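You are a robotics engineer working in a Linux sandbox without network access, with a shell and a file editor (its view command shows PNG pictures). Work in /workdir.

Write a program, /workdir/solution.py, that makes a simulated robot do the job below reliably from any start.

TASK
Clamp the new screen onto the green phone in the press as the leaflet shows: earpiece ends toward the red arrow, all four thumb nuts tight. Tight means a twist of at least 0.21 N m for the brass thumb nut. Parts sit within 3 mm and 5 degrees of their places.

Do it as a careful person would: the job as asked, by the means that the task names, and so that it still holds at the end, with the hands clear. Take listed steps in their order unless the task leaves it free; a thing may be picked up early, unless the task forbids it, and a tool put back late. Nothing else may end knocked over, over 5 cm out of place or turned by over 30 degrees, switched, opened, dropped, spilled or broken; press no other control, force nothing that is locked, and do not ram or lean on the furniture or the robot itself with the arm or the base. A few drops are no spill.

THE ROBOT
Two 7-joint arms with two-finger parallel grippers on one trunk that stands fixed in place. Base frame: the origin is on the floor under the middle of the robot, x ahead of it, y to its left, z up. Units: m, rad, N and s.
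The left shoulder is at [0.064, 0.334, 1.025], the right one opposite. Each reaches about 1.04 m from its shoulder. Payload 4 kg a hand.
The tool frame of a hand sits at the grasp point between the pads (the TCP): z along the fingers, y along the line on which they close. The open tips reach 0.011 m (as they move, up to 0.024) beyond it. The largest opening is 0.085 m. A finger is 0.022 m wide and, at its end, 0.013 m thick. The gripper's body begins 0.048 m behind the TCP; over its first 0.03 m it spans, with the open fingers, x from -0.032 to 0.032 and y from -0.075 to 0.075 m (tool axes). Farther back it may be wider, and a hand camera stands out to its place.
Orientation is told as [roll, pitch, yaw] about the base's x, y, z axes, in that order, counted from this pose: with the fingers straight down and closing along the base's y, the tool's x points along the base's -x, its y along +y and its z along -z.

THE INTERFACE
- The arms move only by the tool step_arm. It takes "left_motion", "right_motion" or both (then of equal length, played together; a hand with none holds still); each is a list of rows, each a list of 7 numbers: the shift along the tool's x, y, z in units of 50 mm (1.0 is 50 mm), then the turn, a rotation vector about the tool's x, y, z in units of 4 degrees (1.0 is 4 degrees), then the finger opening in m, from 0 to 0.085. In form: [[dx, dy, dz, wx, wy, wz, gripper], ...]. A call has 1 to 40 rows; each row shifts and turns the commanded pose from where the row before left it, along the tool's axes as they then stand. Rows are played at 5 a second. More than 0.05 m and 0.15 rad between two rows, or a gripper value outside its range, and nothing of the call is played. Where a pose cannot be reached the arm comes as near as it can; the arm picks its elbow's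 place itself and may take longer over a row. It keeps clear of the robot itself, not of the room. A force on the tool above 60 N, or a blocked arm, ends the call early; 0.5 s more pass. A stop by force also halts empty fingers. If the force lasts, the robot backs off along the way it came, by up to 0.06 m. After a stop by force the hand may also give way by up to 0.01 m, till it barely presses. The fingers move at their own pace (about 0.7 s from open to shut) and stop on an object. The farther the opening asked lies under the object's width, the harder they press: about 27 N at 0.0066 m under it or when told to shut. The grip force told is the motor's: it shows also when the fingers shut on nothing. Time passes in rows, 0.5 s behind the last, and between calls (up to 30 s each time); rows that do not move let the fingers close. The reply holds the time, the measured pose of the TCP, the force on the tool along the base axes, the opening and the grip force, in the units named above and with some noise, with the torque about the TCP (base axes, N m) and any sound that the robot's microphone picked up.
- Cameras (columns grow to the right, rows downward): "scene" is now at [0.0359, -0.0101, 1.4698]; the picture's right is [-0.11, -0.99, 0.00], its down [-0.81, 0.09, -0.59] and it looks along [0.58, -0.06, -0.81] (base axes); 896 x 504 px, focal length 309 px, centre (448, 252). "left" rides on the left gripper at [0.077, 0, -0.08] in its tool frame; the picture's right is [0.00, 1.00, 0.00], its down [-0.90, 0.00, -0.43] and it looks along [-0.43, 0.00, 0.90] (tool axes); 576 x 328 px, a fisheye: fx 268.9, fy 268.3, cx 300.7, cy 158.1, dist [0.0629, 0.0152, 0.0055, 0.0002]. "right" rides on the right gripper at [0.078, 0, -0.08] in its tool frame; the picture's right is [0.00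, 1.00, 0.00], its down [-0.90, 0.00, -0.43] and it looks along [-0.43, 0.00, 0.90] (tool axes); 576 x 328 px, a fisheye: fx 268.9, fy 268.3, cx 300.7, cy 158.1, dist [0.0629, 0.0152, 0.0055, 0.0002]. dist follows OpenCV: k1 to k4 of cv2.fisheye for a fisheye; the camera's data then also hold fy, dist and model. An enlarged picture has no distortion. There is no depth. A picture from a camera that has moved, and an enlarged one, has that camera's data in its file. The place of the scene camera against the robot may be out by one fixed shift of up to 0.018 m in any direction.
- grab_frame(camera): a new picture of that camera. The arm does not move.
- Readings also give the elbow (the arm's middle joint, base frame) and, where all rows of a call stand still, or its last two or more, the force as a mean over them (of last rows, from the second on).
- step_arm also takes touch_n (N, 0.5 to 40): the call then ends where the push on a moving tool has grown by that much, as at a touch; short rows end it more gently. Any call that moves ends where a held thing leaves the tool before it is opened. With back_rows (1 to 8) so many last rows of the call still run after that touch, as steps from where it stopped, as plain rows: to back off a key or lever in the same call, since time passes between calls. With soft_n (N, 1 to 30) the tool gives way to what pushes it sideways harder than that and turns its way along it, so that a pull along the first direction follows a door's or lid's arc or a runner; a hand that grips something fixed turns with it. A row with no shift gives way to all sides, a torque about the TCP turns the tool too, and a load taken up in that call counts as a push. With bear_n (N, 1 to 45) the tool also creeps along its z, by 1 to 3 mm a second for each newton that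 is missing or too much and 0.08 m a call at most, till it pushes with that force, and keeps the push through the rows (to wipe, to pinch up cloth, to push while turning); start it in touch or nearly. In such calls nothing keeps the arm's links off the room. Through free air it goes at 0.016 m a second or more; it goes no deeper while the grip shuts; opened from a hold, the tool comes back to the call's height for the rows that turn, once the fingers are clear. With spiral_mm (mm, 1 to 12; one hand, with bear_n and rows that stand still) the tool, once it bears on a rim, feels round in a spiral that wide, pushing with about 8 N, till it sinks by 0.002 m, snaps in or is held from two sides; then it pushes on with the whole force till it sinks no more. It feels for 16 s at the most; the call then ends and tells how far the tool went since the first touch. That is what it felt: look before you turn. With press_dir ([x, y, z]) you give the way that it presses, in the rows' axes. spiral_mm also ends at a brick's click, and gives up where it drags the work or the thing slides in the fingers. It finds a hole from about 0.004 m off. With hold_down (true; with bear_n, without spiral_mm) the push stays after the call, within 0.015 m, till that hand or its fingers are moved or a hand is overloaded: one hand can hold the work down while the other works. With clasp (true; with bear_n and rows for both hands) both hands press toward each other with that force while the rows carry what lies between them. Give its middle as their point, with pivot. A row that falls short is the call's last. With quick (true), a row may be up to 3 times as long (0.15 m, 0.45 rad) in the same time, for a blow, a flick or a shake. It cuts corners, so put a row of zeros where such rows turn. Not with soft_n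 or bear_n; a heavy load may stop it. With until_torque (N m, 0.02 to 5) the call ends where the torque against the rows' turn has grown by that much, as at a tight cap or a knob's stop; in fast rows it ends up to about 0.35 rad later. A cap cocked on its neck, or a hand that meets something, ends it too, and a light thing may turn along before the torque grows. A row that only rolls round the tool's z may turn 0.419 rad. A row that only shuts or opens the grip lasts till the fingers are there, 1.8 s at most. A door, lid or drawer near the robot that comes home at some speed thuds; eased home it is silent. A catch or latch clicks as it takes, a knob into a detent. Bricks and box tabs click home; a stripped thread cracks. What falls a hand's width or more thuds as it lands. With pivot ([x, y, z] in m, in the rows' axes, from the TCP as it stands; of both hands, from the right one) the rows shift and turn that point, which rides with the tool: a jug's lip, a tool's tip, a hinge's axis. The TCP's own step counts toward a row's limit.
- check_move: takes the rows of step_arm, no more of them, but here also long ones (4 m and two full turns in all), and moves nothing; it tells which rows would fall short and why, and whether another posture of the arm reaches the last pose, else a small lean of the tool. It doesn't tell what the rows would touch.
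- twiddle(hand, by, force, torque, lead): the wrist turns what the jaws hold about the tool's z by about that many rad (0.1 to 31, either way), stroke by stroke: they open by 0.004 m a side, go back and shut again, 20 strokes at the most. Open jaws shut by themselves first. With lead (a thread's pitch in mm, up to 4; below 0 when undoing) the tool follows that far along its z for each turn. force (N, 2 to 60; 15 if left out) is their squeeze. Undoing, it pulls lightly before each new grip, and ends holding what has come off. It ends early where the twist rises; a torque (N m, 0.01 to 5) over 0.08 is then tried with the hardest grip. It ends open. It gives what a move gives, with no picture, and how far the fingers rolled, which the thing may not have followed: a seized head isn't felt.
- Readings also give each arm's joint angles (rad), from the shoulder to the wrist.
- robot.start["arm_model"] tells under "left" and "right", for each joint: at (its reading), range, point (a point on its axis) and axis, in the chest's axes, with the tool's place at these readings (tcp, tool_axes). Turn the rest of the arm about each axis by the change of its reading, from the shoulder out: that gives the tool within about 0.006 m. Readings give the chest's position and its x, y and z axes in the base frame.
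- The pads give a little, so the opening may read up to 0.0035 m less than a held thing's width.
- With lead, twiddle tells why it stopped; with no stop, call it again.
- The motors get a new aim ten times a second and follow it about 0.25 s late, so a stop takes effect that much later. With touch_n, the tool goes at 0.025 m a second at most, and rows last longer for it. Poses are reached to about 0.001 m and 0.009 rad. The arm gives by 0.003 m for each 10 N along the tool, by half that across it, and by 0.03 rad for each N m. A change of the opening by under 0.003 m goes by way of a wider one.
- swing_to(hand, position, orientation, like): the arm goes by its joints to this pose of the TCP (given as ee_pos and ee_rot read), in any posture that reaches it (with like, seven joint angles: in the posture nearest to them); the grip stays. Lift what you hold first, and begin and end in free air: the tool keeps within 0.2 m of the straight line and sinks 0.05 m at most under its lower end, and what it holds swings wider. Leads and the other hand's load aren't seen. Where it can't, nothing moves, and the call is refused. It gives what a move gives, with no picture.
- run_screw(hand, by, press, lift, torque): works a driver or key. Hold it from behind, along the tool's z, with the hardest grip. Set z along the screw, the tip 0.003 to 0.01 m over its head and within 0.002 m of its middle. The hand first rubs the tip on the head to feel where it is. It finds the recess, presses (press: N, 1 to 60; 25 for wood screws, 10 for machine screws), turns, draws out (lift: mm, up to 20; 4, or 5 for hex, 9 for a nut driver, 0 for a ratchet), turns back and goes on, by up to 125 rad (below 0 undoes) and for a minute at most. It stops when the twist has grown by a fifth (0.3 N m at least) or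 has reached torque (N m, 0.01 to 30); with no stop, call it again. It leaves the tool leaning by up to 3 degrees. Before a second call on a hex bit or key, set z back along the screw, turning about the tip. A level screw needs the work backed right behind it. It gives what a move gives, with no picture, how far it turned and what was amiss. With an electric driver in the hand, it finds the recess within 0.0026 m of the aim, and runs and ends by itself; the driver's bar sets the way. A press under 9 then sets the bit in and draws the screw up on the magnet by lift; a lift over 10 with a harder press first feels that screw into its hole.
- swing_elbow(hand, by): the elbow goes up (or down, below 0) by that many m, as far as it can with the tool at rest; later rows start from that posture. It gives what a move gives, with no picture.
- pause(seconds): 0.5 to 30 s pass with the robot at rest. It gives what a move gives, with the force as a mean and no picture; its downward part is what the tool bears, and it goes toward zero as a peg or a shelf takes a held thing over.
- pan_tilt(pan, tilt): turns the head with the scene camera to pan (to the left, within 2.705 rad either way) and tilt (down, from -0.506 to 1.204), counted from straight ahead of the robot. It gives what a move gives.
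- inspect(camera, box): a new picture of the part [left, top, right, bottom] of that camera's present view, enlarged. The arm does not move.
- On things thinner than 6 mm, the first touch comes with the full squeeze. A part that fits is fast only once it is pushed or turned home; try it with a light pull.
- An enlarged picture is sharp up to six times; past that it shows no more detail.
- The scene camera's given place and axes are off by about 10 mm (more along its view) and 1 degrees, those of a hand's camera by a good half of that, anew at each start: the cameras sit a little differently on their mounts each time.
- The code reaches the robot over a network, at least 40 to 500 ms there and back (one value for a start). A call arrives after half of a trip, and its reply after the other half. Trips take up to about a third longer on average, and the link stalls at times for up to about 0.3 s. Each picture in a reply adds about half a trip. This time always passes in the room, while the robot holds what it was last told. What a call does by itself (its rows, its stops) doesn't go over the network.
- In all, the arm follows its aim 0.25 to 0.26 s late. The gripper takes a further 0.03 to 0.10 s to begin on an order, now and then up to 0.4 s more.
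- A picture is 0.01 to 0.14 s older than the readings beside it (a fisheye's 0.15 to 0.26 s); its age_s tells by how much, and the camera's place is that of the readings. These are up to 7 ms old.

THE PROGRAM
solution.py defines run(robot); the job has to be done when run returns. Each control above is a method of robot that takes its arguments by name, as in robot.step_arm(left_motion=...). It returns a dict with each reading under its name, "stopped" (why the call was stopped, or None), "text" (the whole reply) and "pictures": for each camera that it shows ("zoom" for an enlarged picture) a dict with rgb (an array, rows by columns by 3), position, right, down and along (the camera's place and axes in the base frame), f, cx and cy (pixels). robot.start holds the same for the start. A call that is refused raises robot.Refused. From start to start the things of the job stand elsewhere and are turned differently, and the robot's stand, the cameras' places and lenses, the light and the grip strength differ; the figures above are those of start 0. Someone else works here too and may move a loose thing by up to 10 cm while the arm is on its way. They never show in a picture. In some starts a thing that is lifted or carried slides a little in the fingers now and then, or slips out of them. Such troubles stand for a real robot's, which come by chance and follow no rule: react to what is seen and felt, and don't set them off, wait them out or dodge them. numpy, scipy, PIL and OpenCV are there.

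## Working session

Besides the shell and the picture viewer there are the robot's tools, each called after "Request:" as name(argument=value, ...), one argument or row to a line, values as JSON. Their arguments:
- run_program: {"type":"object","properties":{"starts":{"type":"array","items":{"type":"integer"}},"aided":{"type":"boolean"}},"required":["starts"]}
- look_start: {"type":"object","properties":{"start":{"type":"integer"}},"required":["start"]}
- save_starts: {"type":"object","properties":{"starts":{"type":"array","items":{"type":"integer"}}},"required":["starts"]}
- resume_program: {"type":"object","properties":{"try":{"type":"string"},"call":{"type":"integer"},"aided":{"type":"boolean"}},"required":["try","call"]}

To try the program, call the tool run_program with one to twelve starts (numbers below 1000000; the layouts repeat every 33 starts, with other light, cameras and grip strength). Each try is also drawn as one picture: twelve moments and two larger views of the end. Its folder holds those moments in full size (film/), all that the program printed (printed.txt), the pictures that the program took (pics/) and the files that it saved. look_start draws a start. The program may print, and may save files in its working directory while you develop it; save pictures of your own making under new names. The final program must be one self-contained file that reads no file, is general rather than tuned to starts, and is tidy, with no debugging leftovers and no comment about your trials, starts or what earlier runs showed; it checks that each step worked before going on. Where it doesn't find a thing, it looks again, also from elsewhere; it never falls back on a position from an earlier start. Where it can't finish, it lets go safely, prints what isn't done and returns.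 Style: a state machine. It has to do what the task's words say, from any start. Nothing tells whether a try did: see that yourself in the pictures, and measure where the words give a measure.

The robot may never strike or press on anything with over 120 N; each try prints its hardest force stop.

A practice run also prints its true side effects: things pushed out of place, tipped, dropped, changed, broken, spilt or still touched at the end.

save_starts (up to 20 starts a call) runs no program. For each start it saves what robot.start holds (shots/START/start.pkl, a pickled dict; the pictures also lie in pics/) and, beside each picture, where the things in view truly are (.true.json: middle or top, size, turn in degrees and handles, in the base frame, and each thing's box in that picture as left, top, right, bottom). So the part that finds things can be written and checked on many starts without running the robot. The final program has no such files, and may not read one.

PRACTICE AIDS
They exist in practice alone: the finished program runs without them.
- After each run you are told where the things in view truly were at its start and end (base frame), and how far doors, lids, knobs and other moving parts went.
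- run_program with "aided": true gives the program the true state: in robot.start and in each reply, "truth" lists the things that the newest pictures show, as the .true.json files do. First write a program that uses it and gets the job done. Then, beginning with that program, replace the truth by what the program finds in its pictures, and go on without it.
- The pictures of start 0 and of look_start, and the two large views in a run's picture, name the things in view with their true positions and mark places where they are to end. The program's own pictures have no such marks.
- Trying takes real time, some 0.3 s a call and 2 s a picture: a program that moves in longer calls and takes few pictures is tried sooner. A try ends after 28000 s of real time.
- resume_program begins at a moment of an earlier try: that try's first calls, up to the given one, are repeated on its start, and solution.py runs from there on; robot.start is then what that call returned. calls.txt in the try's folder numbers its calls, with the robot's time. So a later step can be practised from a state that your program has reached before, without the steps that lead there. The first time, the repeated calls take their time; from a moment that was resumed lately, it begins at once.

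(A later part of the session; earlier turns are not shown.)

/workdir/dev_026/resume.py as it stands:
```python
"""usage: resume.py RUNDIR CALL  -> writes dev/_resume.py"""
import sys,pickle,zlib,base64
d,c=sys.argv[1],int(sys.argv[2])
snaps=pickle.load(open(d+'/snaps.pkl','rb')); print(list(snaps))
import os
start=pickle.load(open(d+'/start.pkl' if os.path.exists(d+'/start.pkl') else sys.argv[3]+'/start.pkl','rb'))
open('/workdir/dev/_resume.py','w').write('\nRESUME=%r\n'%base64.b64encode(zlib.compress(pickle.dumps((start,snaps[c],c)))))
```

```bash
cd /workdir/dev; cat 55_plan.py; cat debug.py; cat off.py; cat resume.py
```

```text
# ---------------------------------------------------------------- choosing grasps and ways

CRUISE = 0.068          # finger tips and loads travel this high over the bench, above the studs
GIVE = 1.0 * MM         # finger tips may be aimed this far into what a part lies on
LEAST_STRETCH, FULL_STRETCH = 0.39, 0.988
MOST_LEAN = np.radians(62)
SHUT = 0.004            # the opening for looking, feeling and sliding
RUN_UP = 3 * MM         # pushing fingers come down this far behind a part
LEANS = (0, 12, -12, 25, -25)


def finger_points(opening):
    """Points on the outside of the two fingers' ends, in the tool frame, for one or many openings."""
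    side = np.vstack([corners(np.linspace(-11, 11, 5), (0, 4, 8, 12), [0])]
                     + [corners(np.linspace(-half, half, 5), [thick], [-back])
                        for back, half, thick in ((8, 11, 13), (20, 12, 15), (31, 14, 17))]) * MM
    opening = np.asarray(opening)[..., None]
    side = side + np.stack([0 * opening, opening / 2, tip_reach(opening)], axis=-1)
    return np.concatenate([side, side * (1, -1, 1)], axis=-2)


def hand_points():
    """Points on the knuckles, the gripper's body, the camera and the wrist, in the tool frame."""
    knuckles = corners((-16, 0, 16), (-62, -45, 45, 62), [-24])
    body = corners((-26, -9, 9, 26), np.linspace(-68, 68, 8), [-46])
    camera = corners((45, 62, 79, 96), (-20, 0, 20), (-62, -105))
    wrist = [circles([(0, 0)], radius, z, 12)[0] for radius, z in ((36, -90), (44, -150), (46, -230), (50, -330))]
    return np.vstack([knuckles, body, camera, *wrist]) * MM


HAND = hand_points()


def carried(p, R, points):
    """Points given in many frames at once, in the base frame."""
    return p[:, None] + points @ R.transpose(0, 2, 1)


def over(pose, lowest, height):
    """The pose lifted straight up till a point now at `lowest` is at `height`."""
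    return pose.shifted(max(height - lowest, 0.02) * UP)


class Grasp:
    """A way to get a part to a goal: the arm, its tool in the part's frame and the opening to come down with.

    The part is carried and let go in the pose `release`; or it is only pushed, or drawn under the finger tips.
    """

    def __init__(self, manner, arm, tool, opening, goal, release=None, cost=0.0):
        self.manner, self.arm, self.tool, self.opening = manner, arm, tool, opening
        self.goal, self.release, self.cost = goal, release, cost

    def at(self, pose):
        return pose @ self.tool

    def hover(self, pose, level):
        tool = self.at(pose)
        return over(tool, tool.to_outer(finger_points(self.opening))[:, 2].min(), level + CRUISE)


def square_to(closing, upward):
    """The way out from between fingers that close along these lines, as near to `upward` as may be."""
    return unit(upward - closing * (closing @ upward)[..., None])


def combinations(*ranges):
    return np.array(np.meshgrid(*ranges)).reshape(len(ranges), -1)


def tool_axes(yaw, roll, pitch):
    return Rotation.from_euler("ZXY", np.c_[yaw, roll, pitch], degrees=True).as_matrix() @ DOWNWARD


def flat_holds(part):
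    """Tool poses in a slab's or the plate's frame, their openings and costs, and what they get of it when lifted.

    A slab that lies canted may be taken with the hand more upright than itself, so that a finger reaches its low edge.
    """
    kind, hold = part.kind, part.kind.hold
    cant = np.degrees(np.arctan2(part.pose.R[2, 1], part.pose.R[2, 2]))
    yaw, skew, pitch, roll, offset, gap = combinations(
        (0, 180), (0, -10, 10, -18, 18) if kind.slab else [0], (0, -6, 6, -12, 12, -18, 18, -25, 25, -32, 32),
        np.unique(np.round([-3, 3, *np.linspace(0, -cant, 5)])) if kind.slab else (0, -6, 6, -12, 12),
        np.unique(np.linspace(-hold.offset, hold.offset, 7)), (2 * MM, 3.5 * MM) if kind.slab else (3 * MM, 6 * MM))
    R = tool_axes(yaw + skew, np.where(yaw == 180, -roll, roll), pitch)
    first_touch = hold.width / np.cos(np.radians(skew)) + 0.022 * np.tan(np.radians(np.abs(skew)))
    out, middle = square_to(R[:, :, 1], UP), (hold.top + hold.tips) / 2
    sunk = middle - hold.tips - 0.011 * np.abs(R[:, 2, 0]) + hold.width / 2 * np.abs(R[:, 2, 1])
    tips = np.c_[offset, 0 * offset, middle + 0 * offset] - out * (sunk / out[:, 2])[:, None]
    reach = hold.top - hold.tips - tip_reach(hold.width) + tip_reach(first_touch) - 0.003 * np.abs(R[:, 2, 0])
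    fussy = 4 if kind is SCREEN else 1
    cost = (0.5 * fussy * (pitch / 15) ** 2 + 0.1 * np.abs(roll) + fussy * (skew / 8) ** 2
            + 0.5 * (offset / 0.02) ** 2 + 0.5 * (gap == gap.min()))
    return tips, R, first_touch + 2 * gap, cost, lambda lift: reach - np.linalg.norm(lift, axis=1)


def nut_holds(nut):
    """The same for a nut, which is always taken across its knurl, from whichever side is up."""
    upward = nut.pose.R[2]
    level = np.degrees(np.arctan2(upward[1], upward[0])) if np.hypot(*upward[:2]) > 0.1 else -nut.pose.yaw
    options = combinations(np.arange(0, 360, 15) + level, (0, -8, 8), np.arange(-180, 180, 6), (7, 4, 11), (3, 6))
    options = options[:, tool_axes(*options[:3])[:, :, 2] @ upward < -np.cos(MOST_LEAN)]
    (_, roll, _, beyond, gap), R = options, tool_axes(*options[:3])
    tips = NUT_MIDDLE + R[:, :, 2] * beyond[:, None] * MM
    lean = np.arccos(np.minimum(-R[:, :, 2] @ upward, 1))
    cost = 3.5 * lean ** 2 + 0.1 * np.abs(roll) + 0.3 * (beyond != 7) + 0.5 * (gap == 3)

    def bite(lift):
        ridge = (np.outer(np.linspace(*KNURL[1:], 10), UP) - (tips + lift)[:, None]) @ R
        return np.ptp(KNURL[1:]) * np.mean(ramp(-ridge[..., 2], 0, 3 * MM) * (np.abs(ridge[..., 0]) < 0.011), axis=1)

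    return tips, R, NUT.hold.width + 2 * gap * MM, cost, bite


def ways_to_hold(part, relief, bench, worst):
    """Those tool poses in the part's frame that have room and get enough of it, with their openings and costs."""
    hold = part.kind.hold
    tips, R, opening, cost, bite = nut_holds(part) if part.kind is NUT else flat_holds(part)
    p, world_R = tips - tip_reach(hold.width) * R[:, :, 2], part.pose.R @ R
    out = square_to(R[:, :, 1], part.base.R[:, 2] @ part.pose.R)
    fingers = np.concatenate([finger_points(opening), finger_points(np.full_like(opening, hold.width))], axis=1)
    fingers = carried(part.pose.to_outer(p), world_R, fingers)
    held_up = np.maximum(relief.depth(fingers, bench.margin), 0)
    cramped = ramp(relief.depth(fingers, bench.margin + 2) - held_up, 1 * MM, 5 * MM)
    p += out * np.maximum(held_up - GIVE, 0)[:, None]
    world_p, bite = part.pose.to_outer(p), bite(out * held_up[:, None])
    hand = relief.depth(carried(world_p, world_R, HAND), ROOMY)
    cost += 16 * ramp(bite, hold.top - max(hold.tips, 0), 0) ** 2 + 1.5 * cramped + ramp(hand, -15 * MM, -4 * MM)
    for tool in bench.tried:
        cost += 2.5 * ((np.linalg.norm(world_p - tool.p, axis=1) < 0.02) & (np.sum(world_R * tool.R, axis=(1, 2)) > 2.88))
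    good = (cost < worst) & (bite >= hold.least) & (hand < -4 * MM)
    return p[good], R[good], opening[good], cost[good]


def releases(kind, goal, R, seating):
    """The poses in which a part is let go at the goal from tools with these axes in its frame, and which will do.

    The fingers close level then: a nut is turned about its axis to suit, and a canted slab is set on its low edge.
    """
    if kind is NUT:
        axes = goal.R @ spin(np.outer(np.arctan2(R[:, 0, 1], R[:, 1, 1]), UP))
        return np.tile(goal.p, (len(R), 1)), axes, (axes @ R)[:, 2, 2] < -np.cos(0.01 if seating else MOST_LEAN)
    cant = np.arctan(R[:, 2, 1] / R[:, 1, 1]) * kind.slab
    tipped = cant * (not seating)
    return (goal.p + np.outer(kind.half[1] * np.abs(np.sin(tipped)), UP), goal.R @ spin(np.outer(-tipped, (1, 0, 0))),
            np.abs(cant - tipped) < 0.06)


def half_turn(tool, about):
    """Tool poses along half a turn clockwise round the upright through a point."""
    return [Pose(about, turn("z", -angle)) @ tool.shifted(-about) for angle in range(0, 181, 6)]


def onward(kind, tool, goal, bench):
    """The tool poses that follow on one another once a part is over its goal."""
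    return half_turn(tool, goal.p)[::15] if kind is NUT and bench.is_seat(goal) else [tool]


def unease(arm, p, R):
    """How awkward these tool poses are for the arm."""
    stretch = arm.chain.stretch(p + 0.05 * UP, R)
    possible = (stretch > LEAST_STRETCH) & (stretch < FULL_STRETCH) & (p[:, 1] * np.sign(arm.chain.shoulder[1]) > -0.33)
    return np.where(possible, ramp(stretch, 0.96, 1.0) + ramp(stretch, 0.45, 0.39) + 0.1 * (1 - R[:, 0, 0]), np.inf)


def plan_grasp(arms, part, goals, bench, worst=np.inf, without=()):
    """The best grasp that takes the part to one of the goals, given as (pose, extra cost); or None."""
    kind, relief = part.kind, Relief(bench, without=[part, *without])
    covered = kind is not NUT and relief.depth(part.footprint(kind.blocks[0, 4], -3 * MM) + 1.5 * MM * UP) > 0
    p, R, opening, cost = ways_to_hold(part, relief, bench, worst)
    if covered or len(p) == 0:
        return None
    choices = []
    for goal, extra in goals:
        release_p, release_R, usable = releases(kind, goal, R, bench.is_seat(goal))
        ways = np.flatnonzero(usable)
        end_p, end_R = carried(release_p, release_R, p[:, None])[ways, 0], release_R[ways] @ R[ways]
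        propped = relief.depth(carried(end_p, end_R, finger_points(opening[ways])))
        fits = (propped < 4.5 * MM) & relief.admits(carried(end_p, end_R, HAND))
        for arm in arms:
            other_hand = (arm.name == "left") * (1 if extra or kind in (PAD, PHONE) else 6)
            total = (np.where(fits, cost[ways] + extra + other_hand + 2 * ramp(propped, 2 * MM, 4.5 * MM) ** 2, np.inf)
                     + unease(arm, part.pose.to_outer(p[ways]), part.pose.R @ R[ways]) + unease(arm, end_p, end_R))
            choices += [Grasp("carry", arm, Pose(p[i], R[i]), opening[i], goal, Pose(release_p[i], release_R[i]), price)
                        for price, i in sorted(zip(total, ways))[:12] if np.isfinite(price)]
    for grasp in sorted(choices, key=lambda grasp: grasp.cost):
        paths = ([grasp.hover(part.pose, bench.level), grasp.at(part.pose)],
                 [grasp.hover(grasp.release, bench.level), *onward(kind, grasp.at(grasp.release), grasp.goal, bench)])
        if all(grasp.arm.chain.posture(path, bench.wall) is not None for path in paths):
            return grasp
    return None


def pushes(part, shift, relief):
    """Tool poses with shut fingers just behind the part, from which they can push it along; the surest first."""
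    ahead, top, found = unit(shift), part.kind.blocks[0, 4], []
    base = part.base
    rear = ((part.footprint() - base.p) @ ahead).min() - RUN_UP
    heading = np.degrees(np.arctan2(ahead[1], ahead[0]))
    for pitch in LEANS:
        for aside in np.array([0, -8, 8, -16, 16]) * MM:
            for yaw in (0, 180, 90, 270):
                R = facing(heading + yaw, pitch)
                tips = finger_points(SHUT) @ R.T
                front = (tips[tips[:, 2] < tips[:, 2].min() + 0.015] @ ahead).max()
                p = base.p + (rear - front) * ahead + aside * np.cross(UP, ahead)
                swept = tips + p + np.linspace(0, shift + RUN_UP * ahead, 25)[:, None]
                p = p + max(relief.depth(swept).max(), base.p[2] - (tips + p)[:, 2].min() - 0.01) * UP
                met = base.to_inner(tips + p + (RUN_UP + 3 * MM) * ahead)
                bite = np.max((top - met[:, 2]) * np.all(np.abs(met[:, :2]) < part.kind.half, axis=1))
                if bite > 2 * MM:
                    found.append((min(round(bite / MM), 4), Pose(p, R)))
    return [tool for _, tool in sorted(found, key=lambda pair: -pair[0])]


def drags(part):
    """Tool poses with the finger tips on the middle of the part's top."""
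    top = min(part.kind.height, part.kind.hold.top)
    for pitch in LEANS:
        for yaw in (0, 180, 90, 270, 45, 135, 225, 315):
            R = facing(yaw, pitch)
            yield part.base @ Pose((top + 0.011 * abs(R[2, 0])) * UP - tip_reach(SHUT) * R[:, 2], R)


def plan_slide(manner, arms, part, shift, bench, tried=()):
    """A way to push or draw the part along by this level shift that does not begin at a place tried; or None."""
    relief, goal = Relief(bench, without=[part]), part.pose.shifted(shift)
    for arm in arms:
        for tool in pushes(part, shift, relief) if manner == "push" else drags(part):
            slide = Grasp(manner, arm, part.pose.inverse() @ tool, SHUT, goal)
            path = [slide.hover(part.pose, bench.level), tool, slide.at(goal)]
            tips = tool.to_outer(tip_reach(SHUT) * UP)
            if (all(np.linalg.norm(tips - other.to_outer(tip_reach(SHUT) * UP)) > 0.012 for other in tried)
                    and all(relief.admits(pose.to_outer(HAND))
                            and relief.depth(pose.to_outer(finger_points(SHUT))) < GIVE for pose in path)
                    and arm.chain.posture(path, bench.wall) is not None):
                return slide
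    return None


def plan_making_room(arms, part, goals, bench, worst):
    """The shortest slide after which the part can be gripped (with no `worst`: any slide at all); or None."""
    relief = Relief(bench, without=[part])
    underside = part.footprint(margin=-2 * MM, spacing=0.003)
    for distance in (0.015, 0.03, 0.055, 0.08):
        for angle in range(0, 360, 45):
            shift = distance * turn("z", part.base.yaw + angle)[:, 0]
            swept = np.vstack([underside + share * shift for share in np.linspace(0, 1, 9)])
            moved = Thing(part.kind, part.pose.shifted(shift))
            if (relief.depth(swept) < max(relief.depth(underside), 0) + 1.5 * MM
                    and relief.under(moved.footprint()).min() > bench.level - MM
                    and (not worst or plan_grasp(arms, moved, goals, bench, worst, without=[part]))):
                for manner in ("push", "drag"):
                    slide = plan_slide(manner, arms, part, shift, bench, bench.tried)
                    if slide:
                        return slide
    return None


def spare_places(part, bench):
    """A few level places near the press where the part may be put down and easily taken again."""
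    relief, (half_x, half_y) = Relief(bench, without=[part]), part.kind.half
    places = []
    for yaw, room in ((0, (half_x + 0.01, half_y + 0.018)), (90, (half_y + 0.018, half_x + 0.01))):
        places += [Pose(p, turn("z", yaw)) for p in relief.flat_spots(*room) if p[2] < bench.level + 5 * MM]
    if bench.rack and part.kind.slab:
        slots = [bench.rack.pose @ Pose([x, y, RACK.height]) for x, y in four(0.074, 0.046)]
        places += [slot for slot in slots if relief.depth(Thing(part.kind, slot).footprint(0, 0.012, 0.005)) < MM]
    best = bench.press.pose.p + (-0.05, 0.2 * (part.kind is NUT and part.pose.tilt > 45), 0)
    chosen = []
    for place in sorted(places, key=lambda place: np.linalg.norm(place.p - best)):
        if len(chosen) < 4 and all(np.linalg.norm(place.p - other.p) > 0.05 for other in chosen + [part.pose]):
            chosen.append(place)
    return chosen


def spare_goals(arms, part, bench):
    """Where and how the part may be put down on its way, as (pose, extra cost).

    An upturned nut is righted by two quarter turns: onto its rim, in such a way that it can be taken on from there.
    """
    goals = []
    for rank, place in enumerate(spare_places(part, bench)):
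        extra = 3 + 4 * np.linalg.norm(place.p - bench.press.pose.p)
        if part.kind is not NUT:
            goals += [(Pose(place.p, place.R @ turn("z", yaw)), extra) for yaw in (0, 180)]
            continue
        upright, on_rim, upturned = (
            [(nut_pose(place.p + height * UP, yaw, tip), extra + price) for yaw in range(0, 360, 45)]
            for tip, height, price in ((0, NUT_MIDDLE[2], 0), (-90, KNURL[0], 5), (180, KNURL[2] - NUT_MIDDLE[2], 11)))
        goals += upright
        if part.pose.tilt > 45 and rank < 2:
            goals += upturned + [goal for goal in on_rim
                                 if plan_grasp(arms[:1], Thing(NUT, goal[0]), upright, bench, 4, without=[part])]
    return goals


def way_is_clear(arm, postures, load, relief, wall):
    """Whether the hand, its load and the elbow clear everything while the joints turn from posture to posture."""
    fine = np.vstack([finger_points(arm.opening), load])
    for first, last in zip(postures, postures[1:]):
        depths = []
        for share in np.linspace(0, 1, 25):
            tool, joints, _ = arm.chain.forward(first + share * (last - first))
            depths.append(max(relief.depth(tool.to_outer(np.vstack([HAND, fine])), ROOMY),
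                              wall + ELBOW_ROOM - 0.03 - joints[3, 1]))
        leaving, arriving = np.minimum.accumulate(depths), np.minimum.accumulate(depths[::-1])[::-1]
        if np.any(depths > np.maximum(np.maximum(leaving, np.minimum(arriving, 0)) + 1.5 * MM, -0.012)):
            return False
    return True

# ---------------------------------------------------------------- debugging layer
import pickle, sys, time, base64, zlib
np.set_printoptions(precision=2, suppress=True, linewidth=200)
VIEWS, JOB, CALLS = [], [None], [0]
NAMES = {PAD: 'pad', PHONE: 'green phone', SCREEN: 'new screen', PLATE: 'plate', NUT: 'nut'}
DEG = np.array([1e3] * 3 + [57.3] * 3)
TRUTH = [[]]
import builtins
LOG = open('log.txt', 'w')
def print(*a, **k):
    builtins.print(*a, file=LOG, flush=True)
    if not str(a[0]).startswith(('[', '   ')): builtins.print('@%d' % CALLS[0], *[str(x)[:110] for x in a], flush=True)
def note(*a): print('   ', *a)
class Spy:
    def __init__(s, robot): s.robot, s.start, s.Refused = robot, robot.start, robot.Refused; s.t = 0
    def __getattr__(s, name):
        f = getattr(s.robot, name)
        def call(**k):
            CALLS[0] += 1
            try: r = f(**k)
            except s.Refused as e:
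                CALLS[0] -= 1; note('REFUSED', name, e); raise
            if r.get('truth'): TRUTH[0] = r['truth']
            s.t = r.get('time_s', s.t)
            if r.get('stopped') and 'as was asked' not in str(r['stopped']): note('STOP', name, r['stopped'])
            for line in r.get('text', '').splitlines():
                if 'sound' in line.lower() or 'heard' in line.lower(): note('SOUND', line[:200])
            return r
        return call
def describe(g):
    if not g: return 'NONE'
    y, r, p = Rotation.from_matrix(g.tool.R @ DOWNWARD).as_euler('ZXY', degrees=True)
    tip = g.tool.to_outer([0, 0, tip_reach(g.opening - 0.007)]) * 1e3
    return g.manner + ' %s c%.1f y%.0f p%.0f r%.1f x%.0f,%.0f z%.1f o%.0f goal %s' % (g.arm.name[0], g.cost, y, p, r, tip[0], tip[1], tip[2], g.opening * 1e3, g.goal.p * 1e3)
def versus(part):
    things = TRUTH[0]['things'] if isinstance(TRUTH[0], dict) else TRUTH[0]
    c = part.pose.to_outer([0, 0, part.kind.height / 2])
    same = [t for t in things if NAMES[part.kind] in t['name']]
    s = 'm%.2f %s tilt %.1f' % (part.match, c * 1e3, part.pose.tilt)
    if same:
        t = min(same, key=lambda u: np.linalg.norm(c - u['centre']))
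        s += ' | true %s tilt %s yaw %s' % (np.array(t['centre']) * 1e3, t['tilt'], t['yaw'])
    return s
def save_views():
    pickle.dump(VIEWS, open('views.pkl', 'wb'))
def snapshot(job):
    def thing(t): return t and (t.kind.name, t.pose.p, t.pose.R, t.twist, t.inspected)
    b = job.bench
    return dict(press=thing(b.press), rack=thing(b.rack), loose=[thing(t) for t in b.loose], stack=[thing(t) for t in b.stack], wall=b.wall,
                clutter=zlib.compress(b.clutter.astype(np.float16).tobytes()), arm=job.arm.name,
                eyes={a.name: (a.eye.mount.p, a.eye.mount.R, a.eye.gain, a.eye.known) for a in (job.left, job.right)},
                arms={a.name: (a.aim.p, a.aim.R, a.opening) for a in (job.left, job.right)})
def restore(job, s):
    kinds = {k.name: k for k in (PRESS, RACK, PAD, PHONE, SCREEN, PLATE, NUT)}
    def thing(t):
        if not t: return None
        o = Thing(kinds[t[0]], Pose(t[1], t[2]))
        if len(t) > 3: o.twist, o.inspected = t[3:]
        return o
    b = job.bench = Bench(thing(s['press'])); b.press.pin(); b.rack = thing(s['rack']); b.wall = s['wall']
    b.loose, b.stack = [thing(t) for t in s['loose']], [thing(t) for t in s['stack']]
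    b.clutter = np.frombuffer(zlib.decompress(s['clutter']), np.float16).reshape(FINE.shape).astype(float)
    tall = np.abs(b.clutter - 0.28) < 0.001
    b.clutter = np.where(tall & (np.abs(np.maximum.accumulate(b.clutter * ~tall, axis=0)) < 0.1), np.minimum(0.025 + 2.5e-3 * tall.cumsum(axis=0), 0.28), b.clutter)
    for a in (job.left, job.right):
        e = s['eyes'][a.name]; a.eye.mount, a.eye.gain, a.eye.known = Pose(e[0], e[1]), e[2], e[3]
        p, R, a.opening = s['arms'][a.name]; a.aim = Pose(p, R)
    job.arm = getattr(job, s['arm'])
SNAPS = {}
def watch(name, after):
    plain = getattr(Job, name)
    def state(self, *a, **k):
        if name == 'choose':
            SNAPS[CALLS[0]] = snapshot(self); pickle.dump(SNAPS, open('snaps.pkl', 'wb'))
        try: return plain(self, *a, **k)
        finally:
            try: print('[%d %.0fs] %s' % (CALLS[0], self.robot.t, name), after(self), flush=True)
            except Exception as e: print('[%d] %s (%r)' % (CALLS[0], name, e))
    state.__name__ = name
    setattr(Job, name, state)
_enlarge = Arm.enlarge
def enlarge(self, box):
    v = _enlarge(self, box); j = JOB[0]
    VIEWS.append(('%d %s' % (CALLS[0], j.part.kind.name if j.part else ''), cv2.imencode('.png', v.rgb)[1], v.f, v.centre, v.tool.p, v.tool.R, v.opening))
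    return v
Arm.enlarge = enlarge
watch('measure_up', lambda j: '%s yaw %.2f mount %s loose %s' % (j.bench.press.pose.p * 1e3, j.bench.press.pose.yaw, LENS.step_to(j.right.eye.mount) * DEG, ''.join(t.kind.name[:2] for t in j.bench.loose)))
watch('learn_left_eye', lambda j: 'mount %s %s' % (LENS.step_to(j.left.eye.mount) * DEG, j.bench.rack.matches))
watch('survey', lambda j: ' '.join(t.kind.name[:3] for t in j.bench.loose) + ' LOST ' * bool(j.bench.lost) + ' '.join(t.kind.name[:3] for t in j.bench.lost))
watch('choose', lambda j: j.part and j.part.kind.name + ' ' + describe(j.grasp))
watch('approach', lambda j: versus(j.part) + ' ' + describe(j.grasp))
watch('take', lambda j: 'width %.1f force %.0f' % (j.arm.width * 1e3, j.arm.reading('finger_force')))
watch('sight_load', lambda j: 'm%.2f/%.2f off %s slip %s' % (j.part.match, j.bench.press.match, j.grasp.release.step_to(j.part.pose) * DEG, j.grasp.tool.step_to(j.in_hand.inverse()) * DEG))
watch('slide', lambda j: '')
watch('start_nut', lambda j: 'caught' if j.in_hand is None else 'NOT CAUGHT')
_check = Job.check
def check(self):
    seat = self.bench.seat(); _sight = self.sight
    def sight(*a):
        try: return _sight(*a)
        finally: print('[%d] check off %s %s' % (CALLS[0], self.part.offset_from(seat) * DEG, versus(self.part)))
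    self.sight = sight
    try: return _check(self)
    finally: del self.sight
Job.check = check
_twiddle = Arm.twiddle
def twiddle(self, by, lead, torque):
    j = JOB[0]; before = versus(j.part) + ' press m%.2f' % j.bench.press.match
    t = _twiddle(self, by, lead, torque)
    print('[%d %.0fs] twiddle %.1f tq %.2f -> %.2f rolled %s | %s' % (CALLS[0], j.robot.t, by, torque, t, self.reply.get('fingers rolled'), before), flush=True)
    return t
Arm.twiddle = twiddle
watch('turn_nut', lambda j: versus(j.part))
_travel = Job.travel
def travel(self, goal, then=()):
    try: return _travel(self, goal, then)
    except Setback as e:
        if 'clear way' in str(e): pickle.dump((snapshot(self), self.arm.joints, goal.p, goal.R, [(t.p, t.R) for t in then]), open('noway%d.pkl' % CALLS[0], 'wb'))
        raise
Job.travel = travel
def make_job(robot):
    resumed = 'RESUME' in globals()
    if resumed:
        robot.start = {**robot.start, **robot.pause(seconds=0.5)}
        start, snap, CALLS[0] = min(pickle.loads(zlib.decompress(base64.b64decode(RESUME))),
            key=lambda r: sum(np.linalg.norm(r[1]['arms'][n][0] - robot.start[n + '_ee_pos']) for n in ('left', 'right')))
        robot.start = {**start, **{k: v for k, v in robot.start.items() if k != 'pictures'}}
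        CALLS[0] += 1; pickle.dump(start, open('start.pkl', 'wb'))
    else:
        s = {k: v for k, v in robot.start.items() if k != 'truth'}
        s['pictures'] = {n: {**p, 'rgb': np.zeros((*p['rgb'].shape[:2], 0))} for n, p in s['pictures'].items()}
        pickle.dump(s, open('start.pkl', 'wb'))
    job = JOB[0] = Job(Spy(robot))
    if resumed:
        restore(job, snap)
        def get_ready(): return job.choose
        job.get_ready = get_ready
    return job
def run(robot):
    job = make_job(robot)
    if 'STOP_AT' in globals():
        plain = job.choose
        def choose(): return plain() if len(job.bench.stack) < STOP_AT else job.finish
        job.choose = choose
    try:
        if 'experiment' in globals(): experiment(job)
        else: job.run()
    finally: save_views()
"""offline replay helpers"""
from lib import *
import zlib
_src=open('/workdir/dev/debug.py').read()
def _grab(name):
    i=_src.index('def '+name+'('); j=i+1
    lines=_src[i:].split('\n'); out=[lines[0]]
    for l in lines[1:]:
        if l and not l.startswith(' '): break
        out.append(l)
    exec('\n'.join(out),globals())
for n in ('restore','describe'): _grab(n)
DEG = np.array([1e3] * 3 + [57.3] * 3)
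class Fake:
    Refused=RuntimeError
    def __init__(s,start): s.start=start
def job_at(run,call=None,orig=None):
    d='/workdir/runs/'+run
    snaps=pickle.load(open(d+'/snaps.pkl','rb'))
    start=pickle.load(open(('/workdir/runs/'+orig if orig else d)+'/start.pkl','rb'))
    j=Job(Fake(start)); restore(j,snaps[call or min(snaps)])
    for a in (j.left,j.right):
        a.reply=dict(a.reply); q=a.chain.posture([a.aim])
        if q is not None: a.reply[a.name+'_joint angles']=q
    return j
def views_of(run,j):
    return load('/workdir/runs/'+run+'/views.pkl',j.right.eye)
def relief_im(b,z=1.3):
    r=Relief(b); h=np.clip((r.heights-b.level)/0.05,-0.2,1)
    im=cv2.applyColorMap(((h+0.2)/1.2*255).astype(np.uint8),cv2.COLORMAP_JET)[::-1,::-1,::-1]
    return np.ascontiguousarray(im)
def noway(run,call):
    snap,q,p,R,then=pickle.load(open('/workdir/runs/%s/noway%d.pkl'%(run,call),'rb'))
    j=job_at(run); restore(j,snap); j.arm.reply=dict(j.arm.reply); j.arm.reply[j.arm.name+'_joint angles']=q
    return j,Pose(p,R),[Pose(*t) for t in then]
"""usage: resume.py RUN:CALL[:ORIG] ...  -> writes dev/_resume.py"""
import sys,pickle,zlib,base64,os
out=[]
for a in sys.argv[1:]:
    d,c,*o=a.split(':'); c=int(c); d='/workdir/runs/'+d
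    snaps=pickle.load(open(d+'/snaps.pkl','rb')); print(list(snaps))
    start=pickle.load(open('/workdir/runs/'+o[0]+'/start.pkl' if o else d+'/start.pkl','rb'))
    out.append((start,snaps[c],c))
open('/workdir/dev/_resume.py','w').write('\nRESUME=%r\n'%base64.b64encode(zlib.compress(pickle.dumps(out))))
```

```bash
cd /workdir/dev; cat x_torque.py; cat x_drop.py; cat t_noway.py; cat L; ./L 031_start11 385 440 230
```

```text
def experiment(job):
    job.run()
    if len(job.bench.stack) < 9: return
    arm = job.right
    def yaw(nut):
        things = TRUTH[0]['things'] if isinstance(TRUTH[0], dict) else TRUTH[0]
        return min((t for t in things if 'nut' in t['name']), key=lambda t: np.linalg.norm(t['centre'] - nut.pose.p))['yaw']
    for nut in job.bench.stack[5:8:2]:
        job.part = nut; job.revisit(); job.sight(nut.pose); s = 'TORQUE %s' % yaw(nut)
        low = Pose(nut.pose.p + (4 * MM + tip_reach(NUT.hold.width)) * UP, facing(180))
        arm.move(low, pace=0.005, touch_n=8)
        for tq in (0.21, 0.25, 0.29, 0.35):
            _twiddle(arm, 1.0, THREAD_LEAD, tq); arm.look(nut.hull()); s += ' | %.2f: %s' % (tq, yaw(nut))
        print(s); job.rise()
    job.travel(job.parking(arm))

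def experiment(job):
    rng = np.random.default_rng(int(abs(job.robot.start['left_ee_pos'][0]) * 1e6) + int(time.time()) % 1000)
    job.get_ready(); job.measure_up()
    arm, bench = job.arm, job.bench
    def nuts():
        things = TRUTH[0]['things'] if isinstance(TRUTH[0], dict) else TRUTH[0]
        return [t for t in things if 'nut' in t['name']]
    px, py = bench.press.pose.p[:2]
    builtins.print(nuts()[:1])
    for k in range(12):
        arm.grip(SHUT); job.overview(px - 0.03, py - 0.12)
        flat = [t for t in nuts() if (t['tilt'] < 3 or t['tilt'] > 177) and t['centre'][2] < 0.75]
        g = None
        for t in flat:
            nut = Thing(NUT, Pose([*t['centre'][:2], bench.level]))
            others = [Thing(NUT, Pose([*u['centre'][:2], bench.level])) for u in nuts() if u is not t]
            bench.loose = [p for p in bench.loose if p.kind is not NUT] + others + [nut]
            spots = Relief(bench, without=[nut]).flat_spots(0.03, 0.03)
            spots = spots[spots[:, 2] < bench.level + MM]
            spot = spots[np.linalg.norm(spots[:, :2] - (px - 0.04, py - 0.17), axis=1).argmin()]
            tool = Pose(nut.pose.p + (tip_reach(0.0275) + 0.003) * UP, facing(180))
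            if nut.pose.p[1] > bench.wall + 0.1 and arm.chain.posture([tool], bench.wall) is not None: g = tool; break
        if g is None: break
        try:
            job.part = nut; arm.grip(0.04); job.travel(g.shifted(0.08 * UP)); arm.move(g, pace=0.01, touch_n=4); arm.grip(0.0185)
            arm.move(g.shifted(0.07 * UP), pace=0.02)
            pitch = rng.uniform(15, 55)
            job.travel(Pose(spot + 0.085 * UP, facing(180, pitch)))
            arm.grip(0.05); arm.play(arm.still(5))
            job.travel(Pose(spot + 0.14 * UP, facing(180)))
            v = arm.look(Thing(NUT, Pose(spot)).hull(0.09))
            t = min(nuts(), key=lambda t: np.linalg.norm(t['centre'] - spot) + 1.0 * any(np.linalg.norm(t['centre'][:2] - o.pose.p[:2]) < 0.004 for o in others))
            builtins.print('pitch %.0f' % pitch, 'moved', ((t['centre'] - spot) * 1e3).round(), 'tilt', t['tilt'], 'yaw', t['yaw'], flush=True)
            if 3 < t['tilt'] < 177:
                for yaw in (180, 90, 225):
                    job.travel(Pose([*t['centre'][:2], bench.level + CRUISE + 0.02], facing(yaw)))
                    arm.look(Thing(NUT, Pose([*t['centre'][:2], bench.level])).hull(0.012))
                    print('[%d] odd' % CALLS[0], t)
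                job.overviews(); job.surveys = 0
        except Setback as e: builtins.print(e)
from off import *
run,call=sys.argv[1],int(sys.argv[2])
j,goal,then=noway(run,call); arm,bench=j.arm,j.bench
relief=Relief(bench)
print('aim',arm.aim.p,arm.aim.yaw,'goal',goal.p,goal.yaw,'wall',bench.wall,arm.joints)
middle = bench.press.pose.p + (-0.04, 0.28 * (arm is j.left), 0.17)
high = [pose.shifted(0.05 * UP) for pose in (arm.aim, goal)]
hubs = [Pose(middle, facing(pose.yaw + 180)) for pose in (arm.aim, goal)]
for stops in ([], high, hubs[:1], hubs[1:], hubs, [high[0], *hubs, high[1]]):
    ps=[arm.chain.posture([s],bench.wall) for s in stops]+[arm.chain.posture([goal,*then],bench.wall)]
    print(len(stops),[p is not None for p in ps])
    if all(p is not None for p in ps):
        ps=[arm.joints,*ps]
        for a,b in zip(ps,ps[1:]):
            d=[]
            for s in np.linspace(0,1,25):
                tool,jj,_=arm.chain.forward(a+s*(b-a)); d.append((relief.depth(tool.to_outer(HAND),ROOMY),relief.depth(tool.to_outer(finger_points(arm.opening)),ROOMY),bench.wall+ELBOW_ROOM-0.03-jj[3,1]))
            print((np.array(d).T*1e3).round().astype(int))
#!/bin/sh
awk -F'[][ ]' -v a=$2 -v b=$3 '/^\[/{c=$2} c>=a && c<=b' /workdir/runs/$1/log.txt | sed 's/  */ /g; s/\[ /[/g; s/ \]/]/g' | cut -c1-${4:-170}
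[389 1621s] twiddle 8.2 tq 0.28 -> 0.28 rolled 4.712 | m1.00 [474.61 -213.03 787.43] tilt 0.1 | true [474. -213. 787.] tilt 0 yaw -123.0 press m0.59
[392 1624s] turn_nut m1.00 [474.6 -212.35 787.44] tilt 0.2 | true [474. -213. 787.] tilt 0 yaw -137.0
[392 1624s] choose nut carry r c0.2 y-30 p0 r0.0 x0,0 z3.6 o40 goal [474.37 -116.9 788.5]
[400 1705s] twiddle 9.4 tq 0.28 -> 0.00 rolled 5.445 | m1.00 [586.82 -212.88 787.67] tilt 0.3 | true [586. -213. 787.] tilt 0 yaw -85.0 press m0.64
 STOP twiddle the twist at the wrist rose to the torque asked for
[404 1719s] twiddle 11.3 tq 0.28 -> 0.28 rolled 0.017 | m1.00 [587.17 -212.78 788.05] tilt 0.3 | true [586. -213. 787.] tilt 0 yaw -96.0 press m0.63
[407 1722s] turn_nut m1.00 [586.87 -212.68 787.43] tilt 0.4 | true [586. -213. 787.] tilt 0 yaw -96.0
[407 1722s] choose nut carry r c0.2 y-30 p0 r0.0 x0,0 z3.6 o40 goal [474.37 -116.9 788.5]
 STOP twiddle the grip shut on nothing
[415 1791s] twiddle 7.1 tq 0.28 -> 0.00 rolled 4.206 | m1.00 [474.33 -117.12 787.21] tilt 0.8 | true [474. -117. 787.] tilt 0 yaw 62.0 press m0.56
[418 1794s] turn_nut m0.84 [474.64 -117.18 787.57] tilt 0.4 | true [474. -117. 787.] tilt 0 yaw 48.0
turn_nut: the fingers met something by the nut
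[426 1808s] survey 
[426 1808s] choose nut carry r c0.2 y-30 p0 r0.0 x0,0 z3.6 o40 goal [474.37 -116.9 788.5]
 STOP twiddle the twist at the wrist rose to the torque asked for
[432 1829s] twiddle 6.8 tq 0.28 -> 0.28 rolled 0.0 | m1.00 [474.51 -117.14 787.16] tilt 0.7 | true [474. -117. 787.] tilt 0 yaw 48.0 press m0.55
[435 1832s] turn_nut m0.99 [474.53 -116.86 786.97] tilt 0.5 | true [474. -117. 787.] tilt 0 yaw 48.0
[435 1832s] choose None
Done: the press is loaded and its four nuts are tight.
 STOP twiddle the twist at the wrist rose to the torque asked for
TORQUE -93.0 | 0.21: -93.0 | 0.25: -94.0 | 0.29: -94.0 | 0.35: -94.0
TORQUE -96.0 | 0.21: -96.0 | 0.25: -96.0 | 0.29: -97.0 | 0.35: -97.0
```

```bash
cd /workdir/runs; for d in 031_*; do echo $d; grep -h -B1 "twiddle.*tq 0.28" $d/log.txt | grep -v "^--" | grep -v choose | cut -c1-75 | sed 's/the twist at the wrist rose to the torque asked for/asked/' | tr '\n' ';' | sed 's/  */ /g; s/ | m[^;]*//g; s/twiddle//g; s/STOP//g'; echo; grep TORQUE $d/log.txt; done; grep -h "STOP twiddle" 0*/log.txt | sed 's/[0-9.]\+/N/g' | sort | uniq -c
```

```text
031_start1
   asked;[318 1400s]  8.7 tq 0.28 -> 0.28 rolled 0.035;   asked;[329 1427s]  9.6 tq 0.28 -> 0.28 rolled 0.192;   asked;[340 1453s]  10.5 tq 0.28 -> 0.28 rolled 0.367;   asked;[351 1479s]  10.6 tq 0.28 -> 0.28 rolled 0.192;
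TORQUE -174.0 | 0.21: -169.0 | 0.25: -171.0 | 0.29: -174.0 | 0.35: -175.0
TORQUE -10.0 | 0.21: -10.0 | 0.25: -11.0 | 0.29: -12.0 | 0.35: -12.0
031_start11
   asked;[378 1566s]  6.2 tq 0.28 -> 0.28 rolled 0.192;   asked;[389 1621s]  8.2 tq 0.28 -> 0.28 rolled 4.712;[400 1705s]  9.4 tq 0.28 -> 0.00 rolled 5.445;   asked;[404 1719s]  11.3 tq 0.28 -> 0.28 rolled 0.017;   the grip shut on nothing;[415 1791s]  7.1 tq 0.28 -> 0.00 rolled 4.206;   asked;[432 1829s]  6.8 tq 0.28 -> 0.28 rolled 0.0;
TORQUE -93.0 | 0.21: -93.0 | 0.25: -94.0 | 0.29: -94.0 | 0.35: -94.0
TORQUE -96.0 | 0.21: -96.0 | 0.25: -96.0 | 0.29: -97.0 | 0.35: -97.0
031_start14
   asked;[308 1312s]  7.4 tq 0.28 -> 0.28 rolled 0.017;   asked;[319 1336s]  10.9 tq 0.28 -> 0.28 rolled 0.192;   asked;[330 1360s]  11.2 tq 0.28 -> 0.28 rolled 0.192;   asked;[341 1383s]  7.0 tq 0.28 -> 0.28 rolled 0.192;
TORQUE 157.0 | 0.21: 157.0 | 0.25: 156.0 | 0.29: 156.0 | 0.35: 155.0
TORQUE 151.0 | 0.21: 151.0 | 0.25: 149.0 | 0.29: 148.0 | 0.35: 147.0
031_start2
   asked;[307 1277s]  8.7 tq 0.28 -> 0.28 rolled 0.559;   asked;[318 1303s]  12.0 tq 0.28 -> 0.28 rolled 0.192;   asked;[329 1327s]  12.1 tq 0.28 -> 0.28 rolled 0.175;   asked;[340 1353s]  6.1 tq 0.28 -> 0.28 rolled 0.681;
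TORQUE 69.0 | 0.21: 71.0 | 0.25: 68.0 | 0.29: 68.0 | 0.35: 67.0
TORQUE 5.0 | 0.21: 5.0 | 0.25: 5.0 | 0.29: 5.0 | 0.35: 4.0
031_start3

031_start4
   asked;[335 1327s]  9.9 tq 0.28 -> 0.28 rolled 1.937;   asked;[346 1358s]  10.6 tq 0.28 -> 0.28 rolled 0.192;   asked;[357 1380s]  10.3 tq 0.28 -> 0.28 rolled 0.192;   asked;[368 1404s]  9.9 tq 0.28 -> 0.28 rolled 0.541;
TORQUE -15.0 | 0.21: -15.0 | 0.25: -16.0 | 0.29: -16.0 | 0.35: -17.0
TORQUE 90.0 | 0.21: 90.0 | 0.25: 90.0 | 0.29: 89.0 | 0.35: 89.0
031_start5
   asked;[293 1291s]  10.4 tq 0.28 -> 0.28 rolled 0.192;   asked;[304 1316s]  11.4 tq 0.28 -> 0.28 rolled 0.367;   asked;[315 1341s]  12.5 tq 0.28 -> 0.28 rolled 0.192;   asked;[326 1378s]  11.0 tq 0.28 -> 0.28 rolled 1.326;
TORQUE 25.0 | 0.21: 25.0 | 0.25: 24.0 | 0.29: 24.0 | 0.35: 24.0
TORQUE -94.0 | 0.21: -95.0 | 0.25: -95.0 | 0.29: -95.0 | 0.35: -96.0
031_start6
   asked;[379 1548s]  8.3 tq 0.28 -> 0.28 rolled 0.506;   asked;[390 1575s]  11.1 tq 0.28 -> 0.28 rolled 0.192;   asked;[401 1601s]  12.0 tq 0.28 -> 0.28 rolled 0.297;   asked;[412 1629s]  8.9 tq 0.28 -> 0.28 rolled 0.541;
TORQUE -171.0 | 0.21: -171.0 | 0.25: -172.0 | 0.29: -172.0 | 0.35: -173.0
TORQUE -4.0 | 0.21: -4.0 | 0.25: -4.0 | 0.29: -5.0 | 0.35: -5.0
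      1     STOP twiddle the grip shut on nothing
    159     STOP twiddle the twist at the wrist rose to the torque asked for
```

```bash
cd /workdir/runs; for d in 031_*; do echo $d $(grep -h "\] take" $d/log.txt | sed 's/.*force //' | tr '\n' ' '); done; grep -n "twiddle" 031_start11/calls.txt | tail -16 | cut -c1-250
```

```text
031_start1 30 35 30 35 35 29 35 34 34 29 35
031_start11 17 17 15 16 20 18 17 17 16 0 16
031_start14 31 28 26 31 30 0 31 31 26 28 31
031_start2 37 32 30 37 37 30 38 31 37 37
031_start3 21 17
031_start4 19 19 19 19 20 19 20 18 19 20 19
031_start5 28 24 22 27 26 24 23 28 22 25
031_start6 28 24 25 22 28 27 23 26 23 24 28 23 24 28
363:363 1510.5 s twiddle
367:367 1537.7 s twiddle
378:378 1565.9 s twiddle
389:389 1621.4 s twiddle
400:400 1705.0 s twiddle
404:404 1718.8 s twiddle
415:415 1791.2 s twiddle
432:432 1828.8 s twiddle
443:443 1856.3 s twiddle
445:445 1864.3 s twiddle
447:447 1872.4 s twiddle
449:449 1887.1 s twiddle
459:459 1913.0 s twiddle
461:461 1928.1 s twiddle
463:463 1935.9 s twiddle
465:465 1950.3 s twiddle
```

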